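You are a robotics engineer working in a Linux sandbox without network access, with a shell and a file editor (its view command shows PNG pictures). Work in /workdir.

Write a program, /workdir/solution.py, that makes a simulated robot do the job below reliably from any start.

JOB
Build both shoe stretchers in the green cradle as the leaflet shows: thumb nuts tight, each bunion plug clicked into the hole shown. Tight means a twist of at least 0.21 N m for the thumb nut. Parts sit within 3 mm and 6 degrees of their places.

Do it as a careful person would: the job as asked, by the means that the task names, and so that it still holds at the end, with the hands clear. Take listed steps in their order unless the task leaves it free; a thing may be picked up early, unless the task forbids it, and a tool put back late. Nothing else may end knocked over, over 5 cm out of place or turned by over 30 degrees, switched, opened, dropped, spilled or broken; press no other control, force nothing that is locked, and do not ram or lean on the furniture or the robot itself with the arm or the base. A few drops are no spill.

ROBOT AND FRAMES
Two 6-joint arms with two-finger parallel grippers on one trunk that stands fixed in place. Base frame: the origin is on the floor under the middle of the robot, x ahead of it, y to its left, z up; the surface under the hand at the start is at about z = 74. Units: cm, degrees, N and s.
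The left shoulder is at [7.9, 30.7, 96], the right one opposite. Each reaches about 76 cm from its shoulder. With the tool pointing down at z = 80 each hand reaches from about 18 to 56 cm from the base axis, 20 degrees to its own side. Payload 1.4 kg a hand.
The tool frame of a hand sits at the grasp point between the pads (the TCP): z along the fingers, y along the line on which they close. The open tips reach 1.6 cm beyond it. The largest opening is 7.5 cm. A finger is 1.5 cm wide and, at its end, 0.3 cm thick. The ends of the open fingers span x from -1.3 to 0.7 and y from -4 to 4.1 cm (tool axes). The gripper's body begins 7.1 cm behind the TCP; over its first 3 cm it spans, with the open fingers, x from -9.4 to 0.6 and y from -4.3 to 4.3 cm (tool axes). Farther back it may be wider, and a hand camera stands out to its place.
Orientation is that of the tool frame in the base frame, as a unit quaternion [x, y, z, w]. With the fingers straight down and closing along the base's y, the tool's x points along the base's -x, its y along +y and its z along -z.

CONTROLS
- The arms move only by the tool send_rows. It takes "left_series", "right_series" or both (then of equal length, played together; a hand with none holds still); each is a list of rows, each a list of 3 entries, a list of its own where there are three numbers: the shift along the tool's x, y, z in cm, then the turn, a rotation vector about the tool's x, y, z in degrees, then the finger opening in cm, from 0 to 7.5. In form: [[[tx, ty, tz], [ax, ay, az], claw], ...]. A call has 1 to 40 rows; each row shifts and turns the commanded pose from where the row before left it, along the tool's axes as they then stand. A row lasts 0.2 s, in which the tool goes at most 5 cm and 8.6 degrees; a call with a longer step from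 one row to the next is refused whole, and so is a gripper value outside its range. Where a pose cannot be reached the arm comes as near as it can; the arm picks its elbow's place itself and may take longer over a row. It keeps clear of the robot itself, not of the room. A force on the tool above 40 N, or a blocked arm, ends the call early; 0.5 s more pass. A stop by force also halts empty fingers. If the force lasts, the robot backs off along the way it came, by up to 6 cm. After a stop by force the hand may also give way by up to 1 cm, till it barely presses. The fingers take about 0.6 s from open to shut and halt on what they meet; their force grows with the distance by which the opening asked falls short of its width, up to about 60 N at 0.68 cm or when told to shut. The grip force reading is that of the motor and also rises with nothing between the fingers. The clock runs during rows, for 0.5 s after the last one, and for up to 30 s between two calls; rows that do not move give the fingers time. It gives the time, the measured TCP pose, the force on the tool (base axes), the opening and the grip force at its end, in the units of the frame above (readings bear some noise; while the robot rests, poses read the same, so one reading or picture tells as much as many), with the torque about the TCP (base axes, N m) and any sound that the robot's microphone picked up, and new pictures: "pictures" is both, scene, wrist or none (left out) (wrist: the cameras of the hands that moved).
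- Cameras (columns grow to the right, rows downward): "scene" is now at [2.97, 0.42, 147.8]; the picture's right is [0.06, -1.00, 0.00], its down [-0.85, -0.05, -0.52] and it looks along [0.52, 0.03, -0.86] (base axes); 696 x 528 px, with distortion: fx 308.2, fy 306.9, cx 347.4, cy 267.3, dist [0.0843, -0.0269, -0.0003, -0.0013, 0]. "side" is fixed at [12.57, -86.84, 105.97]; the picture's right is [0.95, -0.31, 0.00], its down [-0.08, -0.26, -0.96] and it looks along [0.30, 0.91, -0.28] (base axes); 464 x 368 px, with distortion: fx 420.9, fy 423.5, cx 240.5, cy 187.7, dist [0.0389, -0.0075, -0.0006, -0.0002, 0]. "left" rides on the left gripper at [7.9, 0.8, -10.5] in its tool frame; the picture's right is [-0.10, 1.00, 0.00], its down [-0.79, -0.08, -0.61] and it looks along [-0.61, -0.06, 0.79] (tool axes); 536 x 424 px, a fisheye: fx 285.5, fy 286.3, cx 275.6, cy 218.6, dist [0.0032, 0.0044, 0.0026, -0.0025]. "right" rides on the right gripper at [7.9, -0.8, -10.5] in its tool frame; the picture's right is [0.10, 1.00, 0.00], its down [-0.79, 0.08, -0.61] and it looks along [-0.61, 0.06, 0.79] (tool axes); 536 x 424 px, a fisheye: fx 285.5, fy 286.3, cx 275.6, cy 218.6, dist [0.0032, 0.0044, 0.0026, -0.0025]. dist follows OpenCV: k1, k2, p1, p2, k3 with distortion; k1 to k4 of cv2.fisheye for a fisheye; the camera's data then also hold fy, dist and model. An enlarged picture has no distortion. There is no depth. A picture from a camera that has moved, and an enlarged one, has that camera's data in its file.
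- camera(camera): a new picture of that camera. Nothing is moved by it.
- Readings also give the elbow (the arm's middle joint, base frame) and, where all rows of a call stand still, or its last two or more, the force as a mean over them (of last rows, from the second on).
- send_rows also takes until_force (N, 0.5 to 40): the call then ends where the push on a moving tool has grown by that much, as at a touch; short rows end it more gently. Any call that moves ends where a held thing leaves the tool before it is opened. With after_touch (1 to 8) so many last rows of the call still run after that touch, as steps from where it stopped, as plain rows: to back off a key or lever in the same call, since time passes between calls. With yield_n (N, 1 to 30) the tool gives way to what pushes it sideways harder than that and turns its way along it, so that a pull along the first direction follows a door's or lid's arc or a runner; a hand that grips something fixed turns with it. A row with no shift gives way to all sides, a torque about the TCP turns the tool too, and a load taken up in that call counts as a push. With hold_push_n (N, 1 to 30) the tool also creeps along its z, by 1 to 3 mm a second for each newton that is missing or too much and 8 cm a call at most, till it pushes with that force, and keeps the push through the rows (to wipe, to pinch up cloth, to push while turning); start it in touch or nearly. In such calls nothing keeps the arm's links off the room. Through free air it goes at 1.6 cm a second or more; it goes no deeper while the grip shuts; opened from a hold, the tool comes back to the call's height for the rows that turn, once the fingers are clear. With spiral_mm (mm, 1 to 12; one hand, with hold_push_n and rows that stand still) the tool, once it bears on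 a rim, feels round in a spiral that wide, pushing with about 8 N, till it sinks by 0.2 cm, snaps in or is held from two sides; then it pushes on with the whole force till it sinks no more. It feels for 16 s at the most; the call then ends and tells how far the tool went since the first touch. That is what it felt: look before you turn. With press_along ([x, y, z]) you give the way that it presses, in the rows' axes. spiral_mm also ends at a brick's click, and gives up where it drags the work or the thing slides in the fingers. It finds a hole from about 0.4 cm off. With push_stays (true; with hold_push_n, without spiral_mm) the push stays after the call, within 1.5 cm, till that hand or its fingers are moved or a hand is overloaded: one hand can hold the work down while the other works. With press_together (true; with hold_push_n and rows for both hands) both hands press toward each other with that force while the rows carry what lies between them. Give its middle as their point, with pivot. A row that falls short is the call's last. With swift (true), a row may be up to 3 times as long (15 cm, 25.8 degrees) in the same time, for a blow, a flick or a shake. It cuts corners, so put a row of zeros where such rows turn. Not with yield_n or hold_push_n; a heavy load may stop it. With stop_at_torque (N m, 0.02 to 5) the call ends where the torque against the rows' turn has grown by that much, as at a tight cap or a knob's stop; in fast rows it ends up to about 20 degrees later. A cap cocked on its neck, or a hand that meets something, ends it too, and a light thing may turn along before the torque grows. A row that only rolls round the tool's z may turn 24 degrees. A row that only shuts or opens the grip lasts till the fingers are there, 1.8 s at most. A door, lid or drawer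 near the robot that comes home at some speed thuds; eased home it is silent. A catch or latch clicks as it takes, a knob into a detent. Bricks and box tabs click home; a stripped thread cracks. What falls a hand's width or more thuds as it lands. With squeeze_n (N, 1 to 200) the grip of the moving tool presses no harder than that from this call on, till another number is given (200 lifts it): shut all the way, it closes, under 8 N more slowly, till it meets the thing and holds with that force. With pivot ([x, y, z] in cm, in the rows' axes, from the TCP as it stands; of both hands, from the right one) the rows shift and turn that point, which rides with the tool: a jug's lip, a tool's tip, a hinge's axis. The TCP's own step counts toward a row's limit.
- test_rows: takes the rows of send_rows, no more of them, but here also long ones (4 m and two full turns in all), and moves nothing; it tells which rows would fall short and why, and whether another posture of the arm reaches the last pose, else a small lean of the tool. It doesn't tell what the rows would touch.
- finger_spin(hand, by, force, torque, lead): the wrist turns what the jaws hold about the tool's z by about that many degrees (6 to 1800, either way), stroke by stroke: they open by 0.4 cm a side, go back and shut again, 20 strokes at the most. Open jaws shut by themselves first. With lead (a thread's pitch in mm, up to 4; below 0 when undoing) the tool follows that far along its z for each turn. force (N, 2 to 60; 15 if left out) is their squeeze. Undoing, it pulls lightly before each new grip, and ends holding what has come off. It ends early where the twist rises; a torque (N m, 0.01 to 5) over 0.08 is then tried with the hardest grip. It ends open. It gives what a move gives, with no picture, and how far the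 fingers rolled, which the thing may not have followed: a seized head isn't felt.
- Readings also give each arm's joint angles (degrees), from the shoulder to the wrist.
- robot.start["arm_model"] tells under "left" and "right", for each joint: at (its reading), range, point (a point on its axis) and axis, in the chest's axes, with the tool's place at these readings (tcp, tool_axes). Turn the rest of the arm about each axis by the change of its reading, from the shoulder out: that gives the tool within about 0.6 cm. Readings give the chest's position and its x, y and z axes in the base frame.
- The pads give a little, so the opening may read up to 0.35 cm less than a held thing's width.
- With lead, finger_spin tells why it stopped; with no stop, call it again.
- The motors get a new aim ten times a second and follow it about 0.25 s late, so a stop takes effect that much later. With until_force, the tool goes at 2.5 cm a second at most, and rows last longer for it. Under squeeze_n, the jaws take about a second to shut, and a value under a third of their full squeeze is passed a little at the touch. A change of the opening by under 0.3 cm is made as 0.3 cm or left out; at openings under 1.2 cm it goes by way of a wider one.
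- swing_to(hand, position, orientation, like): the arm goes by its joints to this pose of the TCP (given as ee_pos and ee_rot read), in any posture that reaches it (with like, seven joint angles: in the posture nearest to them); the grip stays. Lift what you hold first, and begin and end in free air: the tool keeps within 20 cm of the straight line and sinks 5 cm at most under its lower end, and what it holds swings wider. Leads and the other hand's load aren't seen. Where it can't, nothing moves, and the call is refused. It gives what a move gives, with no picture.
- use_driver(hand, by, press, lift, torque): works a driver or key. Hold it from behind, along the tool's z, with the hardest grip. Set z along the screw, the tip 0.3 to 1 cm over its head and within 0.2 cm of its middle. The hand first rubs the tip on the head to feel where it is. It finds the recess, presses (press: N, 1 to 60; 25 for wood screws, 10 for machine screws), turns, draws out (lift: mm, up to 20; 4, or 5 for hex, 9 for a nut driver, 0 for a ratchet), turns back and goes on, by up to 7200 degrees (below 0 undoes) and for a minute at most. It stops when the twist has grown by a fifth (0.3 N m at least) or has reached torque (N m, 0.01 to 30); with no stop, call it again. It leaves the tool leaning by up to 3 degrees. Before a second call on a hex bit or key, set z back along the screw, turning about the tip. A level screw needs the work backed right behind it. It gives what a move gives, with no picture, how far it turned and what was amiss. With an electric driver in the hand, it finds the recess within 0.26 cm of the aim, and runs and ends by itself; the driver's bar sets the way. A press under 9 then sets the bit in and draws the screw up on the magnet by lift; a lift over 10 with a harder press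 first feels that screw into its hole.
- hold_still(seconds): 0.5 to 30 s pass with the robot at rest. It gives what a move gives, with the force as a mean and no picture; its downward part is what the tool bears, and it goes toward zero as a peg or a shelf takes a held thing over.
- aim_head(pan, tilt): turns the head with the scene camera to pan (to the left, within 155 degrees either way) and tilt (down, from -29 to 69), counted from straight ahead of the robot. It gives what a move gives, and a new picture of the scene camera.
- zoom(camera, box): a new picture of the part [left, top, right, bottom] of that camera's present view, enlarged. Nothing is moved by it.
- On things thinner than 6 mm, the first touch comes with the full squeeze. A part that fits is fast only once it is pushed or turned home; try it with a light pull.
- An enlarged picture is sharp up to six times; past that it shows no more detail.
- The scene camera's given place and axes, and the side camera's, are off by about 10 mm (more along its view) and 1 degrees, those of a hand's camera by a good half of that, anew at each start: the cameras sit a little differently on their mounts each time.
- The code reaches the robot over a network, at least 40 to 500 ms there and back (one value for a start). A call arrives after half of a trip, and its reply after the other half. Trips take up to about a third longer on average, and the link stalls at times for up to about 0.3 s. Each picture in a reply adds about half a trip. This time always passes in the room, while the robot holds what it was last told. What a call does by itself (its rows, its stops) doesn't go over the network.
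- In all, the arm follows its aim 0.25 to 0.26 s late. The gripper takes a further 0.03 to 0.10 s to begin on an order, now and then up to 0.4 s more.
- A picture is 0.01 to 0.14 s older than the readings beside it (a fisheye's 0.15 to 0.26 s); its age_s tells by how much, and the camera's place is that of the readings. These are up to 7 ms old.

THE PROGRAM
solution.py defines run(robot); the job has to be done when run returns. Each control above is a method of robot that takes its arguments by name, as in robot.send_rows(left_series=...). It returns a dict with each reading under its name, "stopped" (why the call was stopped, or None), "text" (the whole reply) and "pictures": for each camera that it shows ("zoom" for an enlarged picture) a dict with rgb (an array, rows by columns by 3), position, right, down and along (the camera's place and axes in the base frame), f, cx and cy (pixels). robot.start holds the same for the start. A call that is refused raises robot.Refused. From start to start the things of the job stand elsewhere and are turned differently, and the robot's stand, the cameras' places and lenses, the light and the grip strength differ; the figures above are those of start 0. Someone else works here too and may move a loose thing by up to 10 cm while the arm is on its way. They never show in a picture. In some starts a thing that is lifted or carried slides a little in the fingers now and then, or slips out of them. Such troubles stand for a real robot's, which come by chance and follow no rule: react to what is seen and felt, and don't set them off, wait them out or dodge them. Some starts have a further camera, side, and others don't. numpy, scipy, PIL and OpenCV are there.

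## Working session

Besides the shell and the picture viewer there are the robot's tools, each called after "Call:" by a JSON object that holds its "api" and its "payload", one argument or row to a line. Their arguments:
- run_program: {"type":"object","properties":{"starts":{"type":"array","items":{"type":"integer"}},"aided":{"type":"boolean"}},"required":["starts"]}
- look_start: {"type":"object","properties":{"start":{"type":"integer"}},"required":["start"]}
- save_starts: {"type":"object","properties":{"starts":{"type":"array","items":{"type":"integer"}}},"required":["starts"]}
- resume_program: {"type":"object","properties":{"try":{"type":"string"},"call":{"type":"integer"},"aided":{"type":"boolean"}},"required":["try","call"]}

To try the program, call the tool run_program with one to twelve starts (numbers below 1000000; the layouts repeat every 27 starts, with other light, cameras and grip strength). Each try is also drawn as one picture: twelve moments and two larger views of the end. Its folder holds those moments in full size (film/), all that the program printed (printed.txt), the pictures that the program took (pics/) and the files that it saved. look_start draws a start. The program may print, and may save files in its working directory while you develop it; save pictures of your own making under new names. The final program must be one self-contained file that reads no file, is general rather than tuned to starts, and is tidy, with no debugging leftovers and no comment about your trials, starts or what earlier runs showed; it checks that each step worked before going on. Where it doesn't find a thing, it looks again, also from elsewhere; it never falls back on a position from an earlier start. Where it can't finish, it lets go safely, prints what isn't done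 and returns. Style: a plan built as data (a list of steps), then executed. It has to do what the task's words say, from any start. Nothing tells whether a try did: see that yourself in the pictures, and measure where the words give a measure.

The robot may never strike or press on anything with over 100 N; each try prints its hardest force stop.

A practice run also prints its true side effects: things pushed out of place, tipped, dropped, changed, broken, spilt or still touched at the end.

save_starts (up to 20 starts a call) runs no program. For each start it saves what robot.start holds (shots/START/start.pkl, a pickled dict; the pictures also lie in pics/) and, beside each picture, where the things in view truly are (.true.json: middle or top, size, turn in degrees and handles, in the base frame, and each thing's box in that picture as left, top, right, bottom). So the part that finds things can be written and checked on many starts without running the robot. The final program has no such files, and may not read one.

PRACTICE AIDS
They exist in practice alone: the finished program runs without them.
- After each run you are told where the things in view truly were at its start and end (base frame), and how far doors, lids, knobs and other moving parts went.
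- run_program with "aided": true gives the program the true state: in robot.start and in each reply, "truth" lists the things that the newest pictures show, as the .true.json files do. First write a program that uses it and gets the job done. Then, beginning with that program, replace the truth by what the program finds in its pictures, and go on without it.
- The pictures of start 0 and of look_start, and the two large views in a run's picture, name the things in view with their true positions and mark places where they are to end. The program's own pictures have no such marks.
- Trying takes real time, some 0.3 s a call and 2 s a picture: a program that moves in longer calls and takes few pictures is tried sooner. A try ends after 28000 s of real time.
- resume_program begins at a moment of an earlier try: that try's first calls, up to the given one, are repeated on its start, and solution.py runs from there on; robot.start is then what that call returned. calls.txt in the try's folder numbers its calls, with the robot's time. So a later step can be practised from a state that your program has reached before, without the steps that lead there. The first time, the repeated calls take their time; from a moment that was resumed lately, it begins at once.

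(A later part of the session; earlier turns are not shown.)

```bash
cd /workdir && cat p/30_vision.py
```

```text
# ---------------------------------------------------------------------------------- vision

# How an outline of each material shows: weights on the step, from outside to inside, of
# log(R/G), log(G/B) and log brightness, and on the size of the brightness step whatever its sign.
CONTRAST = {
    'green': (-4, 0, 0, 0), 'board': (0, 5, 0, 0), 'metal': (2.5, -5, 0, 1), 'pin': (2, -4, 0, 1.5),
    'rod': (2, -3, 0, 0), 'cedar': (4, 0, 0, 0.5), 'beech': (2, 2, 0, 2.5), 'rack': (4, 0, -1, 0.5),
    'blue': (-1.2, -1.2, 0, 0), 'black': (0, -1, -1.3, 0), 'brass': (1, 2.5, 0, 0.3), 'hole': (0, 0, -2, 0),
    'rail': (0, 0, 0, 2.5), 'crease': (0, 0, 0, 2.5), 'finger': (0, 0, -1.3, 0),
}
PIXEL_NOISE = 2.
Outline = namedtuple('Outline', 'points pixels normals materials')


def tones(rgb):
    f = np.log(rgb + 8)
    return np.stack([f[..., 0] - f[..., 1], f[..., 1] - f[..., 2], f.mean(-1)], -1)


def sample(image, pixels):
    pixels = pixels.astype(np.float32)
    return cv2.remap(image, pixels[..., 0], pixels[..., 1], cv2.INTER_LINEAR, borderMode=cv2.BORDER_REPLICATE)


class Body:
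    """A shape at a pose that is known within a covariance."""

    def __init__(self, shape, T, cov=None, grow=-0.02):
        self.shape, self.T, self.cov, self.grow = shape, T, cov, grow
        self.match, self.shown = 0., 0


class View:
    """A picture, the pose of its camera and the parts of the hand that are in it."""

    def __init__(self, picture, to_bench=np.eye(4), scale=1.):
        u, _, v = np.linalg.svd(np.array([picture['right'], picture['down'], picture['along']], float).T)
        self.T = to_bench @ pose(u @ v, picture['position'])
        self.focal = np.array([picture['f'], picture.get('fy', picture['f'])]) * scale
        self.centre = (np.array([picture['cx'], picture['cy']]) + 0.5) * scale - 0.5
        self.model, self.dist = picture.get('model'), picture.get('dist')
        rgb = cv2.resize(np.asarray(picture['rgb'], np.float32), None, fx=scale, fy=scale, interpolation=cv2.INTER_AREA)
        self.rgb = cv2.GaussianBlur(rgb, (0, 0), 0.6)
        self.hand = []

    def project(self, points):
        P = (points - self.T[:3, 3]) @ self.T[:3, :3]
        x, y, z, k = P[..., 0], P[..., 1], P[..., 2], self.dist
        if self.model == 'fisheye':
            r = np.hypot(x, y) + 1e-9
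            t = np.minimum(np.arctan2(r, z), 1.7)
            s = t * t
            scale = t * (1 + s * (k[0] + s * (k[1] + s * (k[2] + s * k[3])))) / r
            return np.stack([x * scale, y * scale], -1) * self.focal + self.centre
        x, y = x / np.maximum(z, 0.1), y / np.maximum(z, 0.1)
        if self.model == 'radial':
            s = np.minimum(x * x + y * y, 2.2)
            g = 1 + s * (k[0] + s * (k[1] + s * k[4]))
            x, y = (x * g + 2 * k[2] * x * y + k[3] * (s + 2 * x * x), y * g + k[2] * (s + 2 * y * y) + 2 * k[3] * x * y)
        return np.stack([x, y], -1) * self.focal + self.centre

    def inside(self, pixels):
        ok = ((pixels > 3) & (pixels < np.array(self.rgb.shape[1::-1]) - 4)).all(-1)
        return ok & (np.linalg.norm(pixels - self.centre, axis=-1) < 285) if self.model == 'fisheye' else ok

    def box(self, points):
        """The least part of the picture that holds these points and has the picture's proportions."""
        pixels, size = self.project(points), np.array(self.rgb.shape[1::-1], float)
        low, high = np.clip(pixels.min(0), 0, size), np.clip(pixels.max(0), 0, size)
        half = size * np.clip(((high - low) / size).max(), 0.2, 0.7) / 2
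        middle = np.clip((low + high) / 2, half, size - half)
        return [int(v) for v in np.r_[middle - half, middle + half]]

    def clear(self, points, bodies):
        """Which points are hidden neither by the bodies nor by the hand."""
        ok = np.ones(len(points), bool)
        for body in [*self.hand, *bodies]:
            N = inverse(body.T)
            ok[ok] = ~body.shape.hides(apply(N, self.T[:3, 3]), apply(N, points[ok]), body.grow)
        return ok

    def outline(self, body):
        """The edge points of a body that face the camera, a few pixels apart."""
        s, R = body.shape, body.T[:3, :3]
        rays = apply(inverse(body.T), self.T[:3, 3]) - s.points
        front1, front2 = np.einsum('ij,ij->i', rays, s.face1) > 0, np.einsum('ij,ij->i', rays, s.face2) > 0
        rim = (front1 != front2) | s.flat
        i = np.flatnonzero(np.where(s.flat, front1, rim | (front1 & front2 & s.sharp)))
        points = apply(body.T, s.points[i])
        pixels = self.project(points)
        along = self.project(points + s.tangents[i] @ R.T) - pixels
        ok = self.inside(pixels)
        run = np.cumsum(ok * np.minimum((1 + s.flat[i]) * np.linalg.norm(along, axis=1) / 3, 1))
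        ok &= np.diff(np.floor(run), prepend=0) > 0
        i, points, pixels, along = i[ok], points[ok], pixels[ok], along[ok]
        normals = unit(np.c_[-along[:, 1], along[:, 0]])
        normals[((self.project(points + 0.01 * s.outward[i] @ R.T) - pixels) * normals).sum(1) < 0] *= -1
        return Outline(points, pixels, normals, np.where(rim[i], s.material[i], 'crease'))

    def edges(self, line, reach):
        """Along each normal of an outline: the offsets of the likeliest edges and how well they suit."""
        steps = np.arange(-reach - 3, reach + 4)
        rays = line.pixels[:, None] + steps[:, None] * line.normals[:, None]
        aside = (line.normals[:, ::-1] * [-1, 1])[:, None]
        profile = sum(sample(self.rgb, rays + k * aside) for k in (-1, 0, 1)) / 3
        slope = np.linalg.norm(profile[:, 2:] - profile[:, :-2], axis=2)
        before, here, after = slope[:, 1:-3], slope[:, 2:-2], slope[:, 3:-1]
        F = tones(profile)
        step = (F[:, :-6] + F[:, 1:-5] - F[:, 5:-1] - F[:, 6:]) / 2
        weights = np.array([CONTRAST[m] for m in line.materials])
        suit = (step * weights[:, None, :3]).sum(2) + np.abs(step[..., 2]) * weights[:, 3:]
        suit = np.where((here > before) & (here >= after), np.clip(suit - 0.1, 0, 1) * here / (here + 8), 0)
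        offsets = steps[3:-3] + 0.5 * (after - before) / np.maximum(2 * here - before - after, 1e-6)
        best = np.argsort(-suit, 1)[:, :4]
        return np.take_along_axis(offsets, best, 1), np.take_along_axis(suit, best, 1)

    def gradient(self, line):
        """How far each point moves along its normal, in pixels, for a shift along each bench axis."""
        return np.stack([((self.project(line.points + 1e-3 * e) - line.pixels) * line.normals).sum(1) * 1e3
                         for e in (X, Y, Z)], 1)


def search(J, offsets, suit, reach):
    """The parameters, each of unit spread, that lay the most outline points on edges."""
    pick = RANDOM.permutation(len(J))[:250]
    J, offsets, suit = J[pick], offsets[pick], suit[pick]
    grid, n = np.arange(-reach - 1, reach + 1.1, 0.5), J.shape[1]
    mean, best, spread = np.zeros(n), np.zeros(n), np.eye(n)
    for width in np.geomspace(max(reach / 6, 1.2), 1, 6):
        table = (suit[:, None] * np.exp(-0.5 * ((grid[:, None] - offsets[:, None]) / width) ** 2)).max(2)
        table[:, [0, -1]] = 0
        tries = np.vstack([best, mean + RANDOM.standard_normal((600, n)) @ spread.T])
        at = np.clip(np.round((tries @ J.T + reach + 1) * 2), 0, len(grid) - 1).astype(int)
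        score = table[np.arange(len(J)), at].sum(1) * 60 / max(len(J), 60) - 0.25 * (tries ** 2).sum(1)
        top = tries[np.argsort(-score)[:25]]
        best, mean = top[0], (top.mean(0) + top[0]) / 2
        spread = np.linalg.cholesky(1.5 * np.cov(top.T) + 1e-3 * np.eye(n))
    return best


def root(cov):
    values, vectors = np.linalg.eigh(cov)
    return vectors * np.sqrt(np.maximum(values, 0))


def align(views, bodies, others=(), eye=None, held=None):
    """Moves the bodies, within their covariances, till their outlines lie on the edges in the views.

    The others only hide things. The eye is a body that carries the camera, the hand and the held
    body along; it is moved as well. Sets each body's cov, match (0 to 1) and shown (points in view).
    """
    movers = [b for b in (*bodies, eye) if b is not None and b.cov is not None]
    blocks = {b: slice(6 * i, 6 * i + 6) for i, b in enumerate(movers)}
    priors = {b: (b.T, root(b.cov)) for b in movers}
    riders = [(r, inverse(eye.T) @ r.T) for v in views for r in (v, *v.hand, held) if r] if eye else []
    z = np.zeros(6 * len(movers))

    def place():
        for b, (T, spread) in priors.items():
            b.T = nudge(T, spread @ z[blocks[b]])
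        for rider, T in riders:
            rider.T = nudge(eye.T @ T, priors[held][1] @ z[blocks[held]]) if rider is held else eye.T @ T

    def measure(chosen, span):
        rows = []
        for view in views:
            lines = [view.outline(b) for b in chosen]
            ok = view.clear(np.vstack([line.points for line in lines]), [*bodies, *others])
            for b, line, keep in zip(chosen, lines, np.split(ok, np.cumsum([len(line.points) for line in lines]))):
                if keep.sum() >= 4:
                    line = Outline(*[column[keep] for column in line])
                    g, J = view.gradient(line), np.zeros((keep.sum(), len(z)))
                    for mover, sign in ((b, 1), (None if b is held else eye, -1)):
                        if mover in blocks:
                            lever = np.cross(line.points - mover.T[:3, 3], g)
                            J[:, blocks[mover]] = sign * np.c_[g, lever] @ priors[mover][1]
                    rows.append((b, view, line, J))
        if not rows:
            return None
        J = np.vstack([row[3] for row in rows])
        reach = 4 if span is None else int(np.clip(3 * np.percentile(np.linalg.norm(J[:, span], axis=1), 80) + 2, 4, 50))
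        offsets, suit = map(np.vstack, zip(*[view.edges(line, reach) for _, view, line, _ in rows]))
        return J, offsets, suit, reach, np.concatenate([[bodies.index(row[0])] * len(row[3]) for row in rows])

    vague = [b for b in bodies if b.cov is not None and b.cov[0, 0] + b.cov[1, 1] > 0.12 ** 2]
    for mover in [eye] * (eye is not None) + vague:
        chosen = [b for b in bodies if b is not held and b not in vague] if mover is eye else [mover]
        for scale in (1., 0.3):
            seen = measure(chosen, blocks[mover]) if chosen else None
            if seen is None or seen[3] <= 4:
                break
            J, offsets, suit, reach, _ = seen
            z[blocks[mover]] += scale * search(scale * J[:, blocks[mover]], offsets, suit, reach)
            place()
            if reach < 12:
                break
    info, weight, owner = np.eye(len(z)), np.zeros(0), np.zeros(0)
    for widths in ((2.5, 2, 1.5, 1.2), (1.2, 1, 1, 1)):
        seen = measure(bodies, None)
        if seen is None:
            break
        J, offsets, suit, _, owner = seen
        dz = np.zeros(len(z))
        for width in widths:
            votes = suit * np.exp(-0.5 * ((offsets - (J @ dz)[:, None]) / width) ** 2)
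            total = votes.sum(1)
            aim, weight = (votes * offsets).sum(1) / (total + 1e-12), total / (total + 0.15)
            info = J.T @ (J * weight[:, None]) / PIXEL_NOISE ** 2 + np.eye(len(z))
            dz = np.linalg.solve(info, J.T @ (weight * aim) / PIXEL_NOISE ** 2 - z)
        z += dz
        place()
    posterior = np.linalg.inv(info)
    for b, (_, spread) in priors.items():
        b.cov = spread @ posterior[blocks[b], blocks[b]] @ spread.T
    for i, b in enumerate(bodies):
        b.shown = int((owner == i).sum())
        b.match = weight[owner == i].mean() if b.shown else 0.
```

```bash
cd /workdir && cat p/40_arm.py p/50_kinds.py
```

```text
# ---------------------------------------------------------------------------------- arms

JOINTS = [0, 1, 3, 4, 5, 6]
PLAY = np.array([0.22, 0.09, 0.07, 0.06, 0.09, 0.09]) * DEG      # half the backlash of each joint
FRICTION = np.array([0.27, 0.65, 0.55, 0.45, 0.4, 0.4]) * DEG    # how far each joint trails its aim
SCATTER = np.array([0.1, 0.3, 0.3, 0.17, 0.13, 0.12]) * DEG      # how far off it ends a small move
STIFFNESS = np.array([8000, 8000, 8000, 1000, 1000, 1000])       # N cm for each radian
# Spreads of the errors of an arm: its foot, joint zeros, sag, joint scales, backlash, the links,
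# the camera's mount, and what is left over near one posture, at the joints and at the tool.
FLAWS = np.r_[[1.] * 3, [1. * DEG] * 3, [1.7 * DEG] * 6, [0.5 * DEG] * 6, [0.6 * DEG] * 6, [0.05 * DEG] * 6,
              [0.15 * DEG] * 15, [0.5] * 3, [0.5 * DEG] * 3, [0.07 * DEG] * 6, [0.05] * 3, [0.12 * DEG] * 3]


class Chain:
    """The geometry of one arm, as its motors count it."""

    def __init__(self, model, chest):
        self.q0, self.limits = np.array(model['at'])[JOINTS] * DEG, np.array(model['range'])[JOINTS] * DEG
        self.points = apply(chest, np.array(model['point'])[JOINTS])
        self.axes = unit(np.array(model['axis'])[JOINTS]) @ chest[:3, :3].T
        u, _, v = np.linalg.svd(np.array(model['tool_axes']).T)
        self.T0 = chest @ pose(u @ v, model['tcp'])
        foot, shoulder, elbow, wrist, across, roll = self.points
        crossing = roll + self.axes[5] * ((across - roll) @ self.axes[5])
        self.crossing = apply(inverse(self.T0), crossing)
        self.shoulder = np.hypot(*(shoulder - foot)[:2]), shoulder[2]
        self.links = np.linalg.norm(elbow - shoulder), np.linalg.norm(wrist - elbow)
        self.wrist = np.linalg.norm(crossing - wrist)
        self.zero, self.signs = np.zeros(6), np.ones(6)
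        self.signs = np.sign(self.solve(self.forward(self.q0 + 0.01)[0]) - self.solve(self.T0))
        self.zero = self.q0 - self.solve(self.T0)

    def forward(self, q):
        """The tool's pose, its Jacobian and the frames of the links, each with its origin on its joint."""
        T, links = np.eye(4), []
        for R, point in zip(turn(self.axes * (q - self.q0)[:, None]), self.points):
            T = T @ pose(R, point - R @ point)
            links.append(pose(T[:3, :3], apply(T, point)))
        links, T = np.array(links), T @ self.T0
        axes = (links[:, :3, :3] @ self.axes[..., None])[..., 0]
        return T, np.vstack([np.cross(axes, T[:3, 3] - links[:, :3, 3]).T, axes.T]), links

    def solve(self, T):
        """Joint angles for any array of poses; the elbow comes out straight where they are too far."""
        x, a = T[..., :3, 0], T[..., :3, 2]
        W = T[..., :3, :3] @ self.crossing + T[..., :3, 3]
        dx, dy = W[..., 0] - self.points[0, 0], W[..., 1] - self.points[0, 1]
        bearing = np.arctan2(dy, dx)
        c, s = np.cos(bearing), np.sin(bearing)
        pitch = np.arctan2(a[..., 0] * c + a[..., 1] * s, -a[..., 2])
        cp, sp = np.cos(pitch), np.sin(pitch)
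        ahead = np.stack([c * cp, s * cp, sp], -1)
        roll = np.arctan2((x * np.cross(a, ahead)).sum(-1), -(x * ahead).sum(-1))
        r = np.hypot(dx, dy) - self.shoulder[0] - self.wrist * sp
        h = W[..., 2] - self.shoulder[1] + self.wrist * cp
        upper, lower = self.links
        bend = np.arccos(np.clip((r * r + h * h - upper ** 2 - lower ** 2) / (2 * upper * lower), -1, 1))
        rise = np.arctan2(h, r) + np.arctan2(lower * np.sin(bend), upper + lower * np.cos(bend))
        side = np.arcsin(np.clip(a[..., 1] * c - a[..., 0] * s, -1, 1))
        return np.stack([-bearing, -rise, bend, rise - bend - pitch, side, roll], -1) * self.signs + self.zero

    def slack(self, q):
        """How well, in degrees, the joints keep from their ends and the elbow from being straight."""
        ends = np.minimum(q - self.limits[:, 0], self.limits[:, 1] - q).min(-1) / DEG
        return np.min([2 * ends + 24, 8 * ends - 14, (q[..., 2] - self.zero[2]) / DEG], 0)


class Arm:
    """One arm. It learns from pictures where its tool truly is, and leads its joints against their friction."""

    def __init__(self, robot, name):
        self.robot, self.name, self.side, self.to_bench = robot, name, 1 if name == 'left' else -1, np.eye(4)
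        self.chain = self.geometry()
        self.flaws, self.cov = np.zeros(len(FLAWS)), np.diag(FLAWS ** 2)
        self.q, self.play = self.chain.q0, np.zeros(6)
        self.bias, self.friction = np.zeros(6), FRICTION.copy()
        self.aim = self.commanded = self.held = None
        self.claw, self.snaps = robot.start[name + '_gripper_width'], 0
        self.read(robot.start)
        self.camera = inverse(self.read_pose) @ View(robot.start['pictures'][name]).T
        self.mount, self.mount_cov, self.seeming = np.eye(4), doubt(0.45, 0.45, 0.5, 0.5), np.eye(4)

    def geometry(self):
        start = self.robot.start
        chest = pose(np.array(start['chest axes']).T, start['chest position'])
        return Chain(start['arm_model'][self.name], self.to_bench @ chest)

    def refer_to(self, to_bench):
        self.to_bench, self.aim = to_bench, None
        self.chain = self.geometry()

    def read(self, reply, path=()):
        """Takes over the readings of a reply; the path tells from which side each joint came."""
        self.reply, self.width = reply, reply[self.name + '_gripper_width']
        R = Rotation.from_quat(reply[self.name + '_ee_rot']).as_matrix()
        self.read_pose = self.to_bench @ pose(R, reply[self.name + '_ee_pos'])
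        q = np.array(reply[self.name + '_joint angles'])[JOINTS] * DEG
        T, J, _ = self.chain.forward(q)
        weights = np.r_[[0.04 * DEG / 0.015] * 3, [1.] * 3] ** 2
        q = q + np.linalg.solve(J.T @ (J * weights[:, None]) + np.eye(6), J.T @ (weights * between(T, self.read_pose)))
        steps = np.diff([self.q, *path, q], axis=0)
        if len(path):
            steps = np.vstack([steps[:-2], steps[-2:].sum(0)]) if len(path) == 1 else steps[:-1]
        for step in steps:
            self.play = np.clip(self.play - step / PLAY, -1, 1)
        moved = np.linalg.norm(q - self.q)
        keep = np.r_[np.ones(len(FLAWS) - 12), [np.exp(-moved / (3 * DEG))] * 6, [np.exp(-moved / (25 * DEG))] * 6]
        self.flaws = self.flaws * keep
        self.cov = self.cov * np.outer(keep, keep) + np.diag((1 - keep ** 2) * FLAWS ** 2)
        self.q = q

    def model(self, q, play):
        """The true pose of the tool at these motor angles, its Jacobian, and how the flaws bear on it."""
        T, J, links = self.chain.forward(q)
        T = T @ self.mount
        lever = np.cross(T[:3, 3] - 10 * T[:3, 2] - links[:, :3, 3], -Z) / 30
        tilts = [carry(L[:3, 3], T[:3, 3])[:, 3:] @ L[:3, :3] for L in links[:5]]
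        effect = np.hstack([carry(links[0, :3, 3], T[:3, 3]), J, J * (lever * J[3:].T).sum(1), J * (q - self.chain.q0),
                            J * play, *tilts, np.kron(np.eye(2), T[:3, :3]), J, np.eye(6)])
        return nudge(T, effect @ self.flaws + J @ (PLAY * play)), J, effect

    def tool(self):
        return self.model(self.q, self.play)[0]

    def tool_cov(self):
        effect = self.model(self.q, self.play)[2]
        return effect @ self.cov @ effect.T

    def learn(self, T, cov):
        """Takes in that the tool was seen at T, within cov."""
        expected, _, effect = self.model(self.q, self.play)
        prior = effect @ self.cov @ effect.T
        gain = self.cov @ effect.T @ np.linalg.inv(prior)
        self.cov = self.cov - gain @ (prior - cov) @ gain.T
        for _ in range(3):
            self.flaws = self.flaws + gain @ between(self.tool(), T)

    def rough_joints(self, tools):
        """Nearly the joint angles for an array of true tool poses."""
        foot = shift(*self.chain.points[0])
        return self.chain.solve(foot @ inverse(nudge(foot, self.flaws[:6])) @ tools) - self.flaws[6:12]

    def joints(self, T, play=np.zeros(6)):
        """The motor angles that bring the tool truly to T."""
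        q = self.rough_joints(T)
        for _ in range(10):
            if self.chain.slack(q) < -20:
                break
            now, J, _ = self.model(q, play)
            step = np.linalg.solve(J, between(now, T))
            q = q + step * min(1, 0.2 / (np.abs(step).max() + 1e-9))
            if np.abs(step).max() < 1e-4 and self.chain.slack(q) > 0:
                return q
        raise Trouble(f'the {self.name} arm does not reach that far')

    def reset(self):
        """Sets the commanded pose afresh to where the arm stands, which takes any push off it."""
        self.aim = self.q + self.bias
        self.commanded = self.chain.forward(self.aim)[0]
        T = inverse(self.to_bench) @ self.commanded
        self.read(self.robot.swing_to(hand=self.name, position=T[:3, 3].tolist(), like=np.insert(self.aim / DEG, 2, 0).tolist(),
                                      orientation=Rotation.from_matrix(T[:3, :3]).as_quat().tolist()))

    def send(self, aims, claw=None, path=(), **options):
        """Commands these motor angles, one for each row. Returns why the call was stopped, if it was."""
        self.claw = self.claw if claw is None else float(np.clip(claw, 0, 7.5))
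        rows = []
        for aim in aims:
            first, goal = self.aim, self.chain.forward(aim)[0]
            step = between(self.commanded, goal)
            parts = int(max(np.linalg.norm(step[:3]) / 4.5, np.linalg.norm(step[3:]) / (8 * DEG))) + 1
            for k in range(1, parts + 1):
                after = goal if k == parts else self.chain.forward(first + (aim - first) * k / parts)[0]
                row = inverse(self.commanded) @ after
                slide, twist = np.round([row[:3, 3], rotvec(row[:3, :3]) / DEG], 2)     # as finely as the robot takes them
                rows.append([slide.tolist(), twist.tolist(), self.claw])
                self.commanded = self.commanded @ pose(turn(twist * DEG), slide)
            self.aim = aim
        self.aim = None
        for k in range(0, len(rows), 40):
            reply = self.robot.send_rows(**{self.name + '_series': rows[k:k + 40]}, **options)
            self.snaps += 'snap' in reply['text']
            if reply['stopped']:
                self.read(reply)
                return reply['stopped']
        self.aim = aims[-1]
        self.read(reply, path)

    def follow(self, path, claw=None, free=True):
        """Takes the links through these joint angles, each motor leading by its friction and backlash.

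        From a move through free air the arm also learns how much lead it needs.
        """
        if self.aim is None:
            self.reset()
        before, last, aims = self.q, self.q + PLAY * self.play, []
        way, aim = np.zeros(6), self.aim
        for q in path:
            moving = np.abs(q - last) > 0.04 * DEG
            way, last = np.where(moving, np.sign(q - last), way), np.where(moving, q, last)
            aim = np.where(way != 0, q + self.bias + way * (self.friction + PLAY), aim)
            aims.append(aim)
        stopped = self.send([*aims, aim], claw, path)
        if stopped:
            raise Trouble(f'the {self.name} arm stopped: {stopped}')
        if not free:
            return
        surprise = np.clip(self.aim - self.q - self.bias - way * self.friction, -DEG, DEG) * np.abs(way)
        stuck = (self.q - before) * way < 0.03 * DEG if len(path) == 1 else np.zeros(6, bool)
        surprise = np.where(stuck, way * np.maximum(surprise * way, 0.2 * DEG), surprise)
        self.bias = np.clip(self.bias + 0.35 * surprise, -2.5 * DEG, 2.5 * DEG)
        self.friction = np.clip(self.friction + 0.25 * surprise * way, 0.5 * FRICTION, 2 * FRICTION)

    def line(self, A, B, step=1.5):
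        """Joint angles along the straight way from one tool pose to another."""
        twist = between(A, B)
        count = int(max(np.linalg.norm(twist[:3]) / step, np.linalg.norm(twist[3:]) / (6 * DEG))) + 1
        return [self.joints(nudge(A, twist * k / count)) for k in range(1, count + 1)]

    def move(self, T, claw=None, step=1.5, free=True):
        self.follow(self.line(self.tool(), T, step), claw, free)

    def settle(self, T, seats, height):
        """Holds the hand so far over T that sinking brings the seats, points in the tool frame, exactly there.

        Each joint that moves adds its own scatter, so only those are moved that are worth it. The joints
        of the wrist stick on small steps, so they take a run-up, from the side that lifts the seats.
        """
        subsets = [np.flatnonzero([k >> j & 1 for j in range(6)]) for k in range(1, 64)]
        for tried in range(10):
            now, J, _ = self.model(self.q, self.play)
            maps = [carry(now[:3, 3], seat)[:3] for seat in apply(now, seats)]
            rise = np.mean(maps, 0)[2]
            landed = np.eye(6) - np.outer(J[:, 1], rise) / (rise @ J[:, 1])
            W = np.vstack([*[m[:2] @ landed / (0.055 * len(maps) ** 0.5) for m in maps],
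                           landed[3:] / ([[1.6], [1.6], [1 + 5 * T[2, 2] ** 2]] * np.array(DEG)), rise / 0.4])
            miss, A = W @ between(now, T), W @ J
            miss[-1] += height / 0.4
            if miss @ miss < 1.2 + 0.15 * tried:
                return
            noise, options = (A ** 2).sum(0) * SCATTER ** 2, []
            for some in subsets:
                step = np.zeros(6)
                step[some] = np.linalg.solve(A[:, some].T @ A[:, some] + np.eye(len(some)) / (4 * DEG) ** 2, A[:, some].T @ miss)
                step[np.abs(step) < 0.045 * DEG] = 0
                if step.any():
                    options.append((((miss - A @ step) ** 2).sum() + 0.6 * noise[step != 0].sum(), step))
            if options:
                step = min(options, key=lambda option: option[0])[1]
                goal = self.q + PLAY * self.play + step
                run_up = np.where((step != 0) & (np.arange(6) > 2), np.sign(rise @ J) * 2.2 * DEG, 0)
                self.follow([goal + run_up] * 2 * int(run_up.any()) + [goal])

    def sink(self, depth, point):
        """Lowers a point of the tool frame by turning the shoulder alone, so that no other joint adds its scatter."""
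        now, J, _ = self.model(self.q, self.play)
        rate = carry(now[:3, 3], apply(now, point))[2] @ J[:, 1]
        steps = np.linspace(0, -depth / rate, int(depth / 0.2) + 2)[1:]
        self.follow([self.q + PLAY * self.play + step * np.eye(6)[1] for step in steps], free=False)

    def push(self, force, point):
        """Bears straight down for a moment at a point of the tool frame.

        Each motor leads by just the torque that this takes, so that the hand neither slides nor turns.
        """
        if self.aim is None:
            self.reset()
        now, J, _ = self.model(self.q, self.play)
        lead = -force * carry(now[:3, 3], apply(now, point))[2] @ J / STIFFNESS
        return self.send([self.aim + share * lead for share in (0.15, 0.3, 0.5, 0.7, 0.85, 1, 1, 1, 0.7, 0.4, 0.15, 0, 0)])

    def bear(self, force):
        """Bears down by the robot's own force control, which pushes harder than the motors' lead but less straight."""
        if self.aim is None:
            self.reset()
        self.send([self.aim] * 15, hold_push_n=force, press_along=(-self.tool()[2, :3]).tolist())
        self.aim = None

    def grip(self, claw, squeeze=None, wait=1):
        """Opens or shuts the fingers while the arm stays where it is."""
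        if self.aim is None:
            self.reset()
        self.send([self.aim] * wait, claw, **({'squeeze_n': squeeze} if squeeze else {}))

    def picture(self, box=None):
        """A view from the hand's camera, posed by the arm's model."""
        if box:
            return self.pose_view(View(self.robot.zoom(camera=self.name, box=box)['pictures']['zoom'], scale=0.5))
        return self.pose_view(View(self.robot.camera(camera=self.name)['pictures'][self.name]))

    def fingers(self, tool):
        return [Body(shape, tool @ shift(0, side * self.width / 2, 0)) for side, shape in FINGERS.items()]

    def pose_view(self, view):
        tool = self.tool()
        view.T = tool @ inverse(self.mount) @ self.camera
        view.hand = [*self.fingers(tool @ self.seeming), Body(PALM, tool @ self.seeming)]
        for body in view.hand:
            body.grow = 0.12
        return view

    def find_mount(self, view):
        """Works out how the camera sits on the hand from where the fingers are in a view just taken."""
        view.T, view.hand = inverse(self.mount) @ self.camera, []
        eye = Body(None, view.T, self.mount_cov)
        align([view], self.fingers(np.eye(4)), eye=eye)
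        self.mount, self.mount_cov = self.camera @ inverse(eye.T), eye.cov + doubt(0.03, 0.03, 0.05, 0.05)
        self.pose_view(view)

    def lengthen(self, by):
        """Takes in that the fingers reach so much farther than they seem to, along the camera's line of sight."""
        sight = FINGERTIPS - (inverse(self.mount) @ self.camera)[:3, 3]
        step = pose(p=sight * by / sight[2] + 0.1 * X)
        self.mount, self.seeming = self.mount @ step, inverse(step)

# ---------------------------------------------------------------------------------- the parts and the hand

def hand_points():
    """Points on the left hand: place in the tool frame, side of the finger that carries it (or 0), and coarseness."""
    rings, rows = np.array(FINGER_RINGS), []
    for z in (1.58, 1.45, 1., 0.5, 0., -0.5, -1.05, -1.8, -2.7, -3.6, -4.2, -4.8, -5.8):
        x0, x1, y0, y1 = [np.interp(-z, -rings[:, 0], rings[:, k]) for k in range(1, 5)]
        x0, x1, coarse = x0 - 0.17, x1 + 0.15, int(z < -1.1)
        xs = np.linspace(x0, x1, int((x1 - x0) / (0.5 + 0.7 * coarse)) + 2)
        rows += [(x, side * y, z, side, coarse) for side in (1, -1) for x, y in [(x0, y0), (x1, y0), *zip(xs, [y1] * len(xs))]]
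    rim = [(x, y) for x in np.linspace(-9, 0.5, 7) for y in np.linspace(-4.4, 4.4, 7) if x in (-9, 0.5) or abs(y) > 4]
    rows += [(x, y, z, 0, 2) for x, y in rim for z in (-6.6, -8.8)]
    rows += [(-4.4 + 3 * np.cos(a), 3 * np.sin(a), z, 0, 2) for a in np.arange(8) * np.pi / 4 for z in (-11, -14, -17, -20)]
    rows += [(x, 0.08 * x, -11.7, 0, 2) for x in np.arange(0, 8, 1.)]
    rows += [(x, y, z, 0, 2) for x, z in ((7.2, -11.3), (8.85, -10.), (10.2, -11.75), (8.5, -13.)) for y in (-0.2, 0.9, 2.)]
    rows = np.array(rows)
    return rows[:, :3], rows[:, 3:4] * Y / 2, rows[:, 4].astype(int)


def hand(opening, side=1):
    """The points of the left or the right hand in its tool frame, for any array of openings."""
    mirror = np.stack(np.broadcast_arrays(1, side, 1), -1)[..., None, :]
    return (HAND + HAND_SPREAD * np.asarray(opening)[..., None, None]) * mirror


HAND, HAND_SPREAD, HAND_GRAIN = hand_points()
PADS = [((0., 0, 0.7), 0.), ((0.15, 0, 1.15), 0.4), ((0.3, 0, 1.3), 0.9), ((0.5, 0, 1.42), 2.5)]     # points to grip with, and their cost
Grip = namedtuple('Grip', 'tool middle width opening cost')


class Kind:
    """One sort of part: its shape and colour, and how it can lie, be held and be put in.

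    rests: the part's directions that can point up, the usual one first; stages: those to put it down on.
    holds: middle of the grip, closing axis, width, finger clearance and cost. The fingers may come from
    any side around the closing axis. seats: the points that must meet their counterparts; gap: how high
    over its place the part stays if they miss; slide: how high over it the hand may leave it to slide home.
    A round part is the same all round its z axis.
    """

    def __init__(self, name, shape, colour, rests, stages, holds, squeeze, seats, gap, anchor=None, round=False, slide=0.):
        self.name, self.shape, self.colour, self.squeeze, self.round = name, shape, colour, squeeze, round
        self.seats, self.gap, self.slide = np.array(seats, float), gap, slide
        self.rests, self.stages = [[upright(unit(np.array(up, float))) for up in ups] for ups in (rests, stages)]
        self.anchor = shape.middle if anchor is None else np.array(anchor)
        self.hull = shape.points[np.unique(np.round(shape.points / 0.8), axis=0, return_index=True)[1]]
        self.grips = []
        for middle, axis, width, room, cost in holds:
            y = np.array(axis, float)
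            start = unit(np.cross(np.cross(y, -Z), y)) if abs(y[2]) < 0.9 else X
            for sign in (1,) if round and abs(y[2]) < 0.9 else (1, -1):
                for z in turn(np.arange(0, 360, 5 if round else 10)[:, None] * DEG * y) @ start:
                    for pad, shallow in PADS[:2 + 2 * round]:
                        tool = pose(np.c_[np.cross(sign * y, z), sign * y, z], middle) @ pose(p=-np.array(pad))
                        if shape.distance(apply(tool, hand(width)[HAND_GRAIN == 2])).min() > 0.4:
                            self.grips.append(Grip(tool, np.array(middle), width, min(width + 2 * room, 7.5), cost + shallow))
        self.tools = np.array([g.tool for g in self.grips])

    def height(self, R):
        """How high the part's origin is over flat ground when it is turned by R."""
        return -(self.shape.corners @ R[2]).min()

    def alike(self, T, step=15):
        """All poses that cannot be told from T; a round part's first one has its y axis level."""
        if not self.round:
            return T[None]
        level = T @ pose(turn(np.arctan2(T[2, 1], T[2, 0]) * Z))
        return level @ pose(spins(step))

    def nearest(self, T, U):
        """Of the poses that cannot be told from T, the one that is turned most like U."""
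        M = T[:3, :3].T @ U[:3, :3]
        return T @ pose(turn(np.arctan2(M[1, 0] - M[0, 1], M[0, 0] + M[1, 1]) * Z)) if self.round else T


def tilts(*degrees):
    return [(np.sin(a * DEG), 0, np.cos(a * DEG)) for a in degrees]


def toe_kind(side, wood):
    holds = [((x, -0.015 * side, 1.5), Y, 3.57, 0.45, cost) for x, cost in ((-0.4, 0.), (1.2, 0.5))]
    holds.append(((-4.6, -0.15 * side, 2.5), Y, 3.32, 0.5, 2.))
    holds.append(((0.2, -0.4 * side, 1.34), Z, 2.68, 0.7, 2.))
    return Kind(f"{'left' if side > 0 else 'right'} {wood} toe half", toe_shape(side, wood), wood,
                [Z, Y, -Y, (-0.1, 0, -1)], [Z, side * Y], holds, 40,
                [(TOE_HOLES[i][0], -HOLE_LINE * side, 0) for i in (1, 3)], 3.2, slide=0.6)


def heel_kind(wood):
    holds = [((0.8, 0, 1.4), Y, 5.39, 0.8, 0.), ((0.05, 0, 1.4), X, 6.3, 0.6, 1.), ((0.9, 0, 1.4), Z, 2.8, 0.7, 2.)]
    return Kind(f'{wood} heel block', heel_shape(wood), wood, [Z, -Z, Y, -Y, -X], [Z, Y, -Y, -X], holds, 40,
                [(0, 0, 0), (2.1, 0, 0)], 4.2)


def plug_kind(name, r, colour, rests):
    holds = [((0, 0, 0.5), Y, 2 * r, 0.55, 0.), ((0, 0, 0.8), Y, 2 * r, 0.55, 0.2), ((0, 0, 0.3), Z, 2.2, 0.6, 3.),
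             ((0, 0, -0.55), Y, 0.52, r + 0.1, 9.)]
    return Kind(name, plug_shape(r, colour), colour, rests, tilts(90, 120), holds, 25, [(0, 0, -0.8)], 0.8, (0, 0, 0.62), True, 0.15)


SPINDLE = Kind('spindle', spindle_shape(), 'black', [Z, (0, 1, 0.3), (0, -1, 0.3), (0.14, 0, -1)], [Z],
               [((x, 0, 1.4), Y, 0.66, 1., cost) for x, cost in ((-1., 0.), (-3., 1.5), (1., 1.5))], 60,
               [(-8.45, 0, 0), (8., 0, 0)], 0.55, (-14, 0, 1.4))
TOES = {(wood, side): toe_kind(side, wood) for wood in ('beech', 'cedar') for side in (1, -1)}
HEELS = {wood: heel_kind(wood) for wood in ('beech', 'cedar')}
NUT = Kind('thumb nut', nut_shape(), 'brass', tilts(0, 41, 90, 180), [Z, X],
           [((0, 0, 0.2), Y, 2.78, 0.6, 0.), ((0, 0, 0), Z, 1.8, 0.6, 2.)], 30, [(0, 0, -0.9)], 1.4, (0, 0, 0.27), True, 0.5)
SMALL_PLUG = plug_kind('small bunion plug', 0.8, 'blue', tilts(90, 0, 52, 152, 180))
LARGE_PLUG = plug_kind('large bunion plug', 1.15, 'black', tilts(0, 39, 90, 160, 180))
```

```bash
cd /workdir && cat p/60_scene.py
```

```text
# ---------------------------------------------------------------------------------- the scene

TABLE_TOP = 74.                                         # in the robot's base frame
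WORK_AREA = (-22.5, 34., -58., 48.)                     # where loose parts can lie
NEIGHBOURS = [((9.5, 60, -90, -50), 1.5), ((8, 60, -90, -75), 14.)]     # the things of the job next door
PLATFORM = ((-20, 16.8, -42, 42), 90.5)                 # under the shoulders, in the robot's base frame
GOOD_MATCH = 0.42
RESTING = doubt(0.03, 0, 0, 0.3)


class Part(Body):
    """A part that has been seen. It is loose, or held, or seated at its place in the job."""

    def __init__(self, kind, T, cov):
        super().__init__(kind.shape, T, cov)
        self.kind, self.seated, self.barred = kind, False, []
        self.grip = self.grasp = self.in_hand = self.origin = None

    @property
    def middle(self):
        return apply(self.T, self.shape.middle)

    def take_up(self, tool, grip):
        """Notes how the part comes to sit in the hand, whose pads centre and square it as they shut."""
        T = self.kind.nearest(inverse(tool) @ self.T, inverse(grip.tool))
        R = turn(np.cross(T[:3, :3] @ grip.tool[:3, 1], Y)) @ T[:3, :3]
        self.grip, self.origin = grip, tool @ T
        self.grasp = self.in_hand = pose(R, apply(T, grip.middle) * (1, 0, 1) - R @ grip.middle)

    def play(self, tool, slide, twist):
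        """The covariance of the held part's pose, if it can slide and twist so much between the pads."""
        A = carry(apply(self.T, self.grip.middle), self.T[:3, 3]) @ np.kron(np.eye(2), tool[:3, :3])
        return A @ np.diag(np.r_[slide, 0.05, slide, twist * DEG * np.array([0.6, 1, 0.6])] ** 2) @ A.T


def rectangle(x0, x1, y0, y1, z):
    return np.array([(x0, y0, z), (x1, y0, z), (x1, y1, z), (x0, y1, z)], float)


class Relief:
    """The height of whatever stands at each place, in several maps that are grown by a margin."""
    MARGINS = (0., 0.12, 0.27, 0.45, 0.7, 1., 1.4)
    ORIGIN, SCALE = np.array([-62., -95.]), 10

    def __init__(self, pieces):
        self.maps = np.full((len(self.MARGINS), 1250, 1750), TABLE, np.float32)
        for piece in sorted(pieces, key=lambda piece: piece[:, 2].max()):
            rim = cv2.convexHull(np.round(self.cell(piece)[:, ::-1] * 8).astype(np.int32))
            for margin, layer in zip(self.MARGINS, self.maps):
                cv2.fillConvexPoly(layer, rim, float(piece[:, 2].max()), shift=3)
                if margin:
                    cv2.polylines(layer, [rim], True, float(piece[:, 2].max()), int(round(2 * margin * self.SCALE)), shift=3)

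    def cell(self, points):
        return (points[..., :2] - self.ORIGIN) * self.SCALE

    def height(self, points, layer=0):
        cell = np.clip(self.cell(points) + 0.5, 0, np.array(self.maps.shape[1:]) - 1).astype(int)
        return self.maps[layer, cell[..., 0], cell[..., 1]]

    def crowding(self, tools, opening, side):
        """A cost for how close a hand comes to things at each of these poses; infinite where it touches."""
        points = hand(opening, side).astype(np.float32) @ np.swapaxes(tools[:, :3, :3], 1, 2).astype(np.float32)
        points += tools[:, None, :3, 3]
        layer, above = np.array([3, 4, 6])[HAND_GRAIN], np.array([0.08, 0.3, 0.5])[HAND_GRAIN]
        cost, near = np.zeros(len(tools)), np.arange(len(tools))
        for less, price in enumerate((0.7, 3.2, 9, np.inf)):
            close = (points[..., 2] < self.height(points, layer - less) + above * (2.2 - 0.6 * less)).any(1)
            points, near = points[close], near[close]
            cost[near] = price
        return cost


def pieces_of(body):
    return [apply(body.T, piece) for piece in body.shape.pieces]


def board_tones(view):
    """The picture's tones, less those of the bare board in it."""
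    if not hasattr(view, 'tones'):
        spots = np.array([(x, side * y, 0.) for x in range(-16, 17, 2) for y in range(14, 38, 2) for side in (1, -1)])
        spots = spots[view.inside(view.project(spots))]
        spots = spots[view.clear(spots, [])]
        view.tones = tones(view.rgb)
        view.tones -= np.median(sample(view.tones, view.project(spots)[None])[0], 0) if len(spots) > 8 else (0.15, 0.32, 5.)
    return view.tones


def coloured(view, colour):
    """Where in the picture a thing of this colour may be."""
    red, yellow, light = np.moveaxis(board_tones(view), 2, 0)
    if colour == 'beech':
        edges = np.hypot(cv2.Sobel(light, -1, 1, 0), cv2.Sobel(light, -1, 0, 1)) > 0.3
        wood = (np.abs(red - 0.04) < 0.13) & (np.abs(yellow) < 0.22)
        size = max(3, int(3 * view.focal[0] / view.T[2, 3]))
        return cv2.blur((edges & wood).astype(np.float32), (size, size)) * cv2.blur(wood.astype(np.float32), (5, 5)) > 0.02
    return {'blue': (red < -0.4) & (yellow < -0.55), 'black': (light < -0.7) & (yellow < -0.12) & (np.abs(red + 0.14) < 0.2),
            'brass': (yellow > 0.25) & (red < 0.3), 'cedar': (red > 0.24) & (yellow < 0.4), 'paper': light > -0.3}[colour]


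def edge_maps(view, materials, size):
    """For each material and each of twelve directions: how well an edge within size pixels suits."""
    F = board_tones(view)
    dx, dy = cv2.Sobel(F, -1, 1, 0) * 0.4, cv2.Sobel(F, -1, 0, 1) * 0.4
    maps = []
    for material in materials:
        weights = np.array(CONTRAST[material], np.float32)
        gx, gy = -dx @ weights[:3], -dy @ weights[:3]
        for a in np.arange(12) * np.pi / 6:
            c, s = np.float32(np.cos(a)), np.float32(np.sin(a))
            suit = c * gx + s * gy - 0.7 * np.abs(c * gy - s * gx)
            suit += weights[3] * (np.abs(c * dx[..., 2] + s * dy[..., 2]) - 0.7 * np.abs(c * dy[..., 2] - s * dx[..., 2]))
            maps.append(cv2.blur(cv2.dilate(np.clip(suit - 0.05, 0, 0.5), np.ones((size, size))), (size, size)))
    return np.reshape(maps, (len(materials), 12, *F.shape[:2]))


def likely_poses(view, shape, anchor, rotations, seeds, spacing, count):
    """Of all these rotations with the anchor at any of the seeds, the few whose outline suits the picture best."""
    materials = sorted({*shape.material, 'crease'})
    size = int(1.5 * spacing * view.focal[0] / np.linalg.norm(seeds.mean(0) - view.T[:3, 3])) | 1
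    maps, found = edge_maps(view, materials, size), []
    tiles = np.unique(np.floor(seeds[:, :2] / 14), axis=0, return_inverse=True)[1].ravel()
    for tile in range(tiles.max() + 1):
        here = seeds[tiles == tile]
        middle = here[np.argmin(np.linalg.norm(here - here.mean(0), axis=1))]
        for R in rotations:
            line = view.outline(Body(shape, pose(R, middle - R @ anchor)))
            if len(line.points) < 8:
                continue
            points, _, normals, kinds = [column[::len(line.points) // 90 + 1] for column in line]
            pixels = view.project(points - middle + here[:, None])
            inside = view.inside(pixels)
            u, v = np.moveaxis(np.where(inside[..., None], pixels + 0.5, 0).astype(int), 2, 0)
            way = np.round(np.arctan2(normals[:, 1], normals[:, 0]) * 6 / np.pi).astype(int) % 12
            scores = (maps[np.searchsorted(materials, kinds), way, v, u] * inside).mean(1)
            found += [(scores[k], pose(R, here[k] - R @ anchor)) for k in np.argsort(-scores)[:4]]
    chosen = []
    for _, T in sorted(found, key=lambda item: -item[0]):
        gaps = [(np.linalg.norm(apply(T, anchor) - apply(U, anchor)), np.linalg.norm(T[:3, :3] - U[:3, :3])) for U in chosen]
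        near = [turned for gap, turned in gaps if gap < 1.6]
        if len(near) < 3 and all(turned > 0.8 for turned in near):
            chosen.append(T)
            if len(chosen) == count:
                break
    return chosen


def silhouette_test(view, middle):
    """Learns the colours of a round part and its surroundings. Gives a test of how much of it a body covers."""
    patch = np.stack(np.meshgrid(*[np.linspace(-2.3, 2.3, 47)] * 2), -1)
    centre, scale = view.project(middle), view.focal[0] / np.linalg.norm(middle - view.T[:3, 3])
    F, r = tones(sample(view.rgb, centre + patch * scale)) * (1, 1, 0.45), np.linalg.norm(patch, axis=-1)
    own, other = [np.sort(np.linalg.norm(F[:, :, None] - F[where][::3], axis=-1), -1)[..., :4].mean(-1)
                  for where in (r < 0.55, r > 2.)]
    likeness = np.clip(2 * (other - own) / (other + own + 0.02), -1, 1)

    def cover(body):
        mask = np.zeros((188, 188), np.uint8)
        for piece in pieces_of(body):
            corners = (view.project(piece) - centre) / scale * 40 + 93.5
            cv2.fillConvexPoly(mask, cv2.convexHull(np.round(corners * 8).astype(np.int32)), 255, shift=3)
        return (cv2.resize(mask, (47, 47), interpolation=cv2.INTER_AREA) * likeness).sum() / 25500
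    return cover


class Scene:
    """What is known of the bench and of the parts on it."""

    def __init__(self, to_bench):
        self.bench, self.leaflet, self.parts = Body(BENCH, np.eye(4)), None, []
        self.ground = Relief(pieces_of(self.bench))
        self.fixed = pieces_of(self.bench) + [rectangle(*box, top) for box, top in NEIGHBOURS]
        self.fixed.append(apply(to_bench, rectangle(*PLATFORM[0], PLATFORM[1])))

    def bodies(self):
        return [self.bench, *self.parts]

    def relief(self, without=None):
        sheet = [apply(self.leaflet.T, rectangle(x, x + 1, -21.2, 21.2, 0.4)) for x in range(30)] if self.leaflet else []
        return Relief(self.fixed + sheet + [piece for part in self.parts if part is not without for piece in pieces_of(part)])

    def find_leaflet(self, view):
        seeds = np.array([(x, y, TABLE) for x in np.arange(18, 34, 1.) for y in np.arange(-22, 22, 1.)])
        rotations = turn(np.arange(-16, 17, 2)[:, None] * DEG * Z) @ turn(-63.5 * DEG * Y)
        sheets = [Body(LEAFLET, T, doubt(0.6, 0.1, 0.7, 2)) for T in likely_poses(view, LEAFLET, np.zeros(3), rotations, seeds, 1., 4)]
        for sheet in sheets:
            align([view], [sheet])
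        self.leaflet = max(sheets, key=lambda sheet: sheet.match)

    def others(self, part):
        return [body for body in self.bodies() if body is not part]

    def lay(self, part, views):
        """Sets a part flat on the ground if the pictures bear that out, which makes its pose surer."""
        kind, R = part.kind, part.T[:3, :3]
        if kind.round:
            return self.orient(part, views)
        up = max((rest[2] for rest in kind.rests), key=lambda up: up @ R[2])
        flat = upright(R @ up) @ R
        floor = self.ground.height(part.middle)
        trial = Part(kind, pose(flat, part.middle - flat @ kind.shape.middle), doubt(0.1, 0.01, 0.2, 4))
        trial.T[2, 3] = floor + kind.height(flat)
        corners = apply(trial.T, kind.hull)
        if (R @ up)[2] > np.cos(25 * DEG) and (corners[:, 2] - self.ground.height(corners)).min() > -0.3:
            align(views, [trial], self.others(part))
            if trial.match > part.match - 0.025:
                part.T, part.cov, part.match = trial.T, trial.cov, trial.match

    def orient(self, part, views):
        """Works out which way a round part points, trying how it can rest on the ground or lean on something."""
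        kind, middle, others = part.kind, apply(part.T, part.kind.anchor), self.others(part)
        ring = middle + rectangle(-0.7, 0.7, -0.7, 0.7, 0.2)
        views = [view for view in views if view.inside(view.project(ring)).all() and view.clear(ring, others[1:]).all()]
        views = sorted(views, key=lambda view: np.linalg.norm(middle - view.T[:3, 3]) / view.focal[0])[:3]
        tests, ranked = [silhouette_test(view, middle) for view in views], []

        def cover(body):
            return np.mean([test(body) for test in tests])

        leaning = [upright(np.array(up)) for up in tilts(20, 55, 90, 125, 160)]
        for k, rest in enumerate(kind.rests + leaning if views else []):
            resting, trials = k < len(kind.rests), []
            for R in spins(360 if abs(rest[2, 2]) > 0.999 else 30) @ rest:
                T = pose(R, middle - R @ kind.anchor)
                corners = apply(T, kind.shape.corners)
                drop = (corners[:, 2] - self.ground.height(corners)).min() * resting
                if abs(drop) < 0.6:
                    trials.append(Part(kind, shift(0, 0, -drop) @ T, doubt(0.2, 0.02, 1, 15) if resting else doubt(0.2, 0.2, 12, 12)))
            for trial in sorted(trials, key=cover)[-2:]:
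                align(views, [trial], others)
                ranked.append((trial.match + 0.4 * cover(trial) + 0.1 * resting + 0.04 * (k == 0), trial))
        if ranked:
            best = max(ranked, key=lambda item: item[0])[1]
            part.T, part.cov, part.match, part.shown = best.T, best.cov, best.match, best.shown

    def candidates(self, kind, view, views, unusual):
        """Parts of this kind that show in the view and are not known yet, each fitted to all the views."""
        mask, spacing = coloured(view, kind.colour), 0.35 if kind.round else 0.7
        x0, x1, y0, y1 = WORK_AREA
        grid = np.stack(np.meshgrid(np.arange(x0, x1, spacing), np.arange(y0, y1, spacing), 0.), -1).reshape(-1, 3)
        rests = kind.rests if kind.round else kind.rests[1:] if unusual else kind.rests[:1]
        hiders = [Body(b.shape, b.T, grow=0.25) for b in self.parts + [self.leaflet] if b]
        anchor_height = np.mean([kind.height(R) + R[2] @ kind.anchor for R in rests])
        seeds = grid + (self.ground.height(grid) + anchor_height)[:, None] * Z
        pixels = view.project(seeds)
        inside = view.inside(pixels)
        seeds, (u, v) = seeds[inside], np.round(pixels[inside]).astype(int).T
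        seeds = seeds[cv2.erode(mask.astype(np.uint8), np.ones((3, 3)))[v, u] > 0]
        seeds = seeds[view.clear(seeds, hiders)]
        if len(seeds) < 3:
            return []
        yaws = spins(30 if kind.round else 5 if kind is SPINDLE else 10)
        rotations = [yaw @ R for R in rests for yaw in (yaws[:1] if kind.round and abs(R[2, 2]) > 0.99 else yaws)]
        found = []
        for T in likely_poses(view, kind.shape, kind.anchor, rotations, seeds, spacing, 12 if kind.round else 6):
            part = Part(kind, T, doubt(0.3, 0.3, 14, 14) if kind.round else doubt(0.5, 0.25, 3, 4))
            prior = part.cov
            align([view], [part], self.bodies())
            if part.match > 0.7 * GOOD_MATCH:
                part.cov = prior
                align(views, [part], self.bodies())
                found.append(part)
        return [part for part in found if part.match > (GOOD_MATCH if kind is SPINDLE else 0.55) and part.shown > 15 * kind.shape.radius ** 0.7]

    def forget(self, views):
        """Strikes out the loose parts that are no longer where they were, and returns them."""
        gone = []
        for part in [part for part in self.parts if not part.seated]:
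            trial = Part(part.kind, part.T, doubt(0.15, 0.1, 1, 1))
            align(views, [trial], self.others(part))
            if trial.shown > 15 * part.shape.radius ** 0.7 and trial.match < 0.8 * GOOD_MATCH:
                gone.append(part)
        self.parts = [part for part in self.parts if part not in gone]
        return gone

    def find(self, wanted, views, unusual=False, fresh=None):
        """Adds parts that the fresh views show, till there are as many of each kind as wanted says."""
        def lacks(kind):
            return sum(part.kind is kind for part in self.parts) < wanted[kind]

        for view in fresh or views:
            for colour in ('cedar', 'blue', 'brass', 'black', 'beech'):
                found = [part for kind in wanted if kind.colour == colour and lacks(kind) and not (unusual and kind.round)
                         for part in self.candidates(kind, view, views, unusual)]
                for part in sorted(found, key=lambda part: -part.match - 0.02 * part.shape.radius):
                    points = apply(part.T, part.kind.hull)
                    if lacks(part.kind) and all((other.shape.distance(apply(inverse(other.T), points)) < 0).mean() < 0.08
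                                                for other in self.parts):
                        self.lay(part, views)
                        self.parts.append(part)
        return [kind for kind in wanted if lacks(kind)]
```

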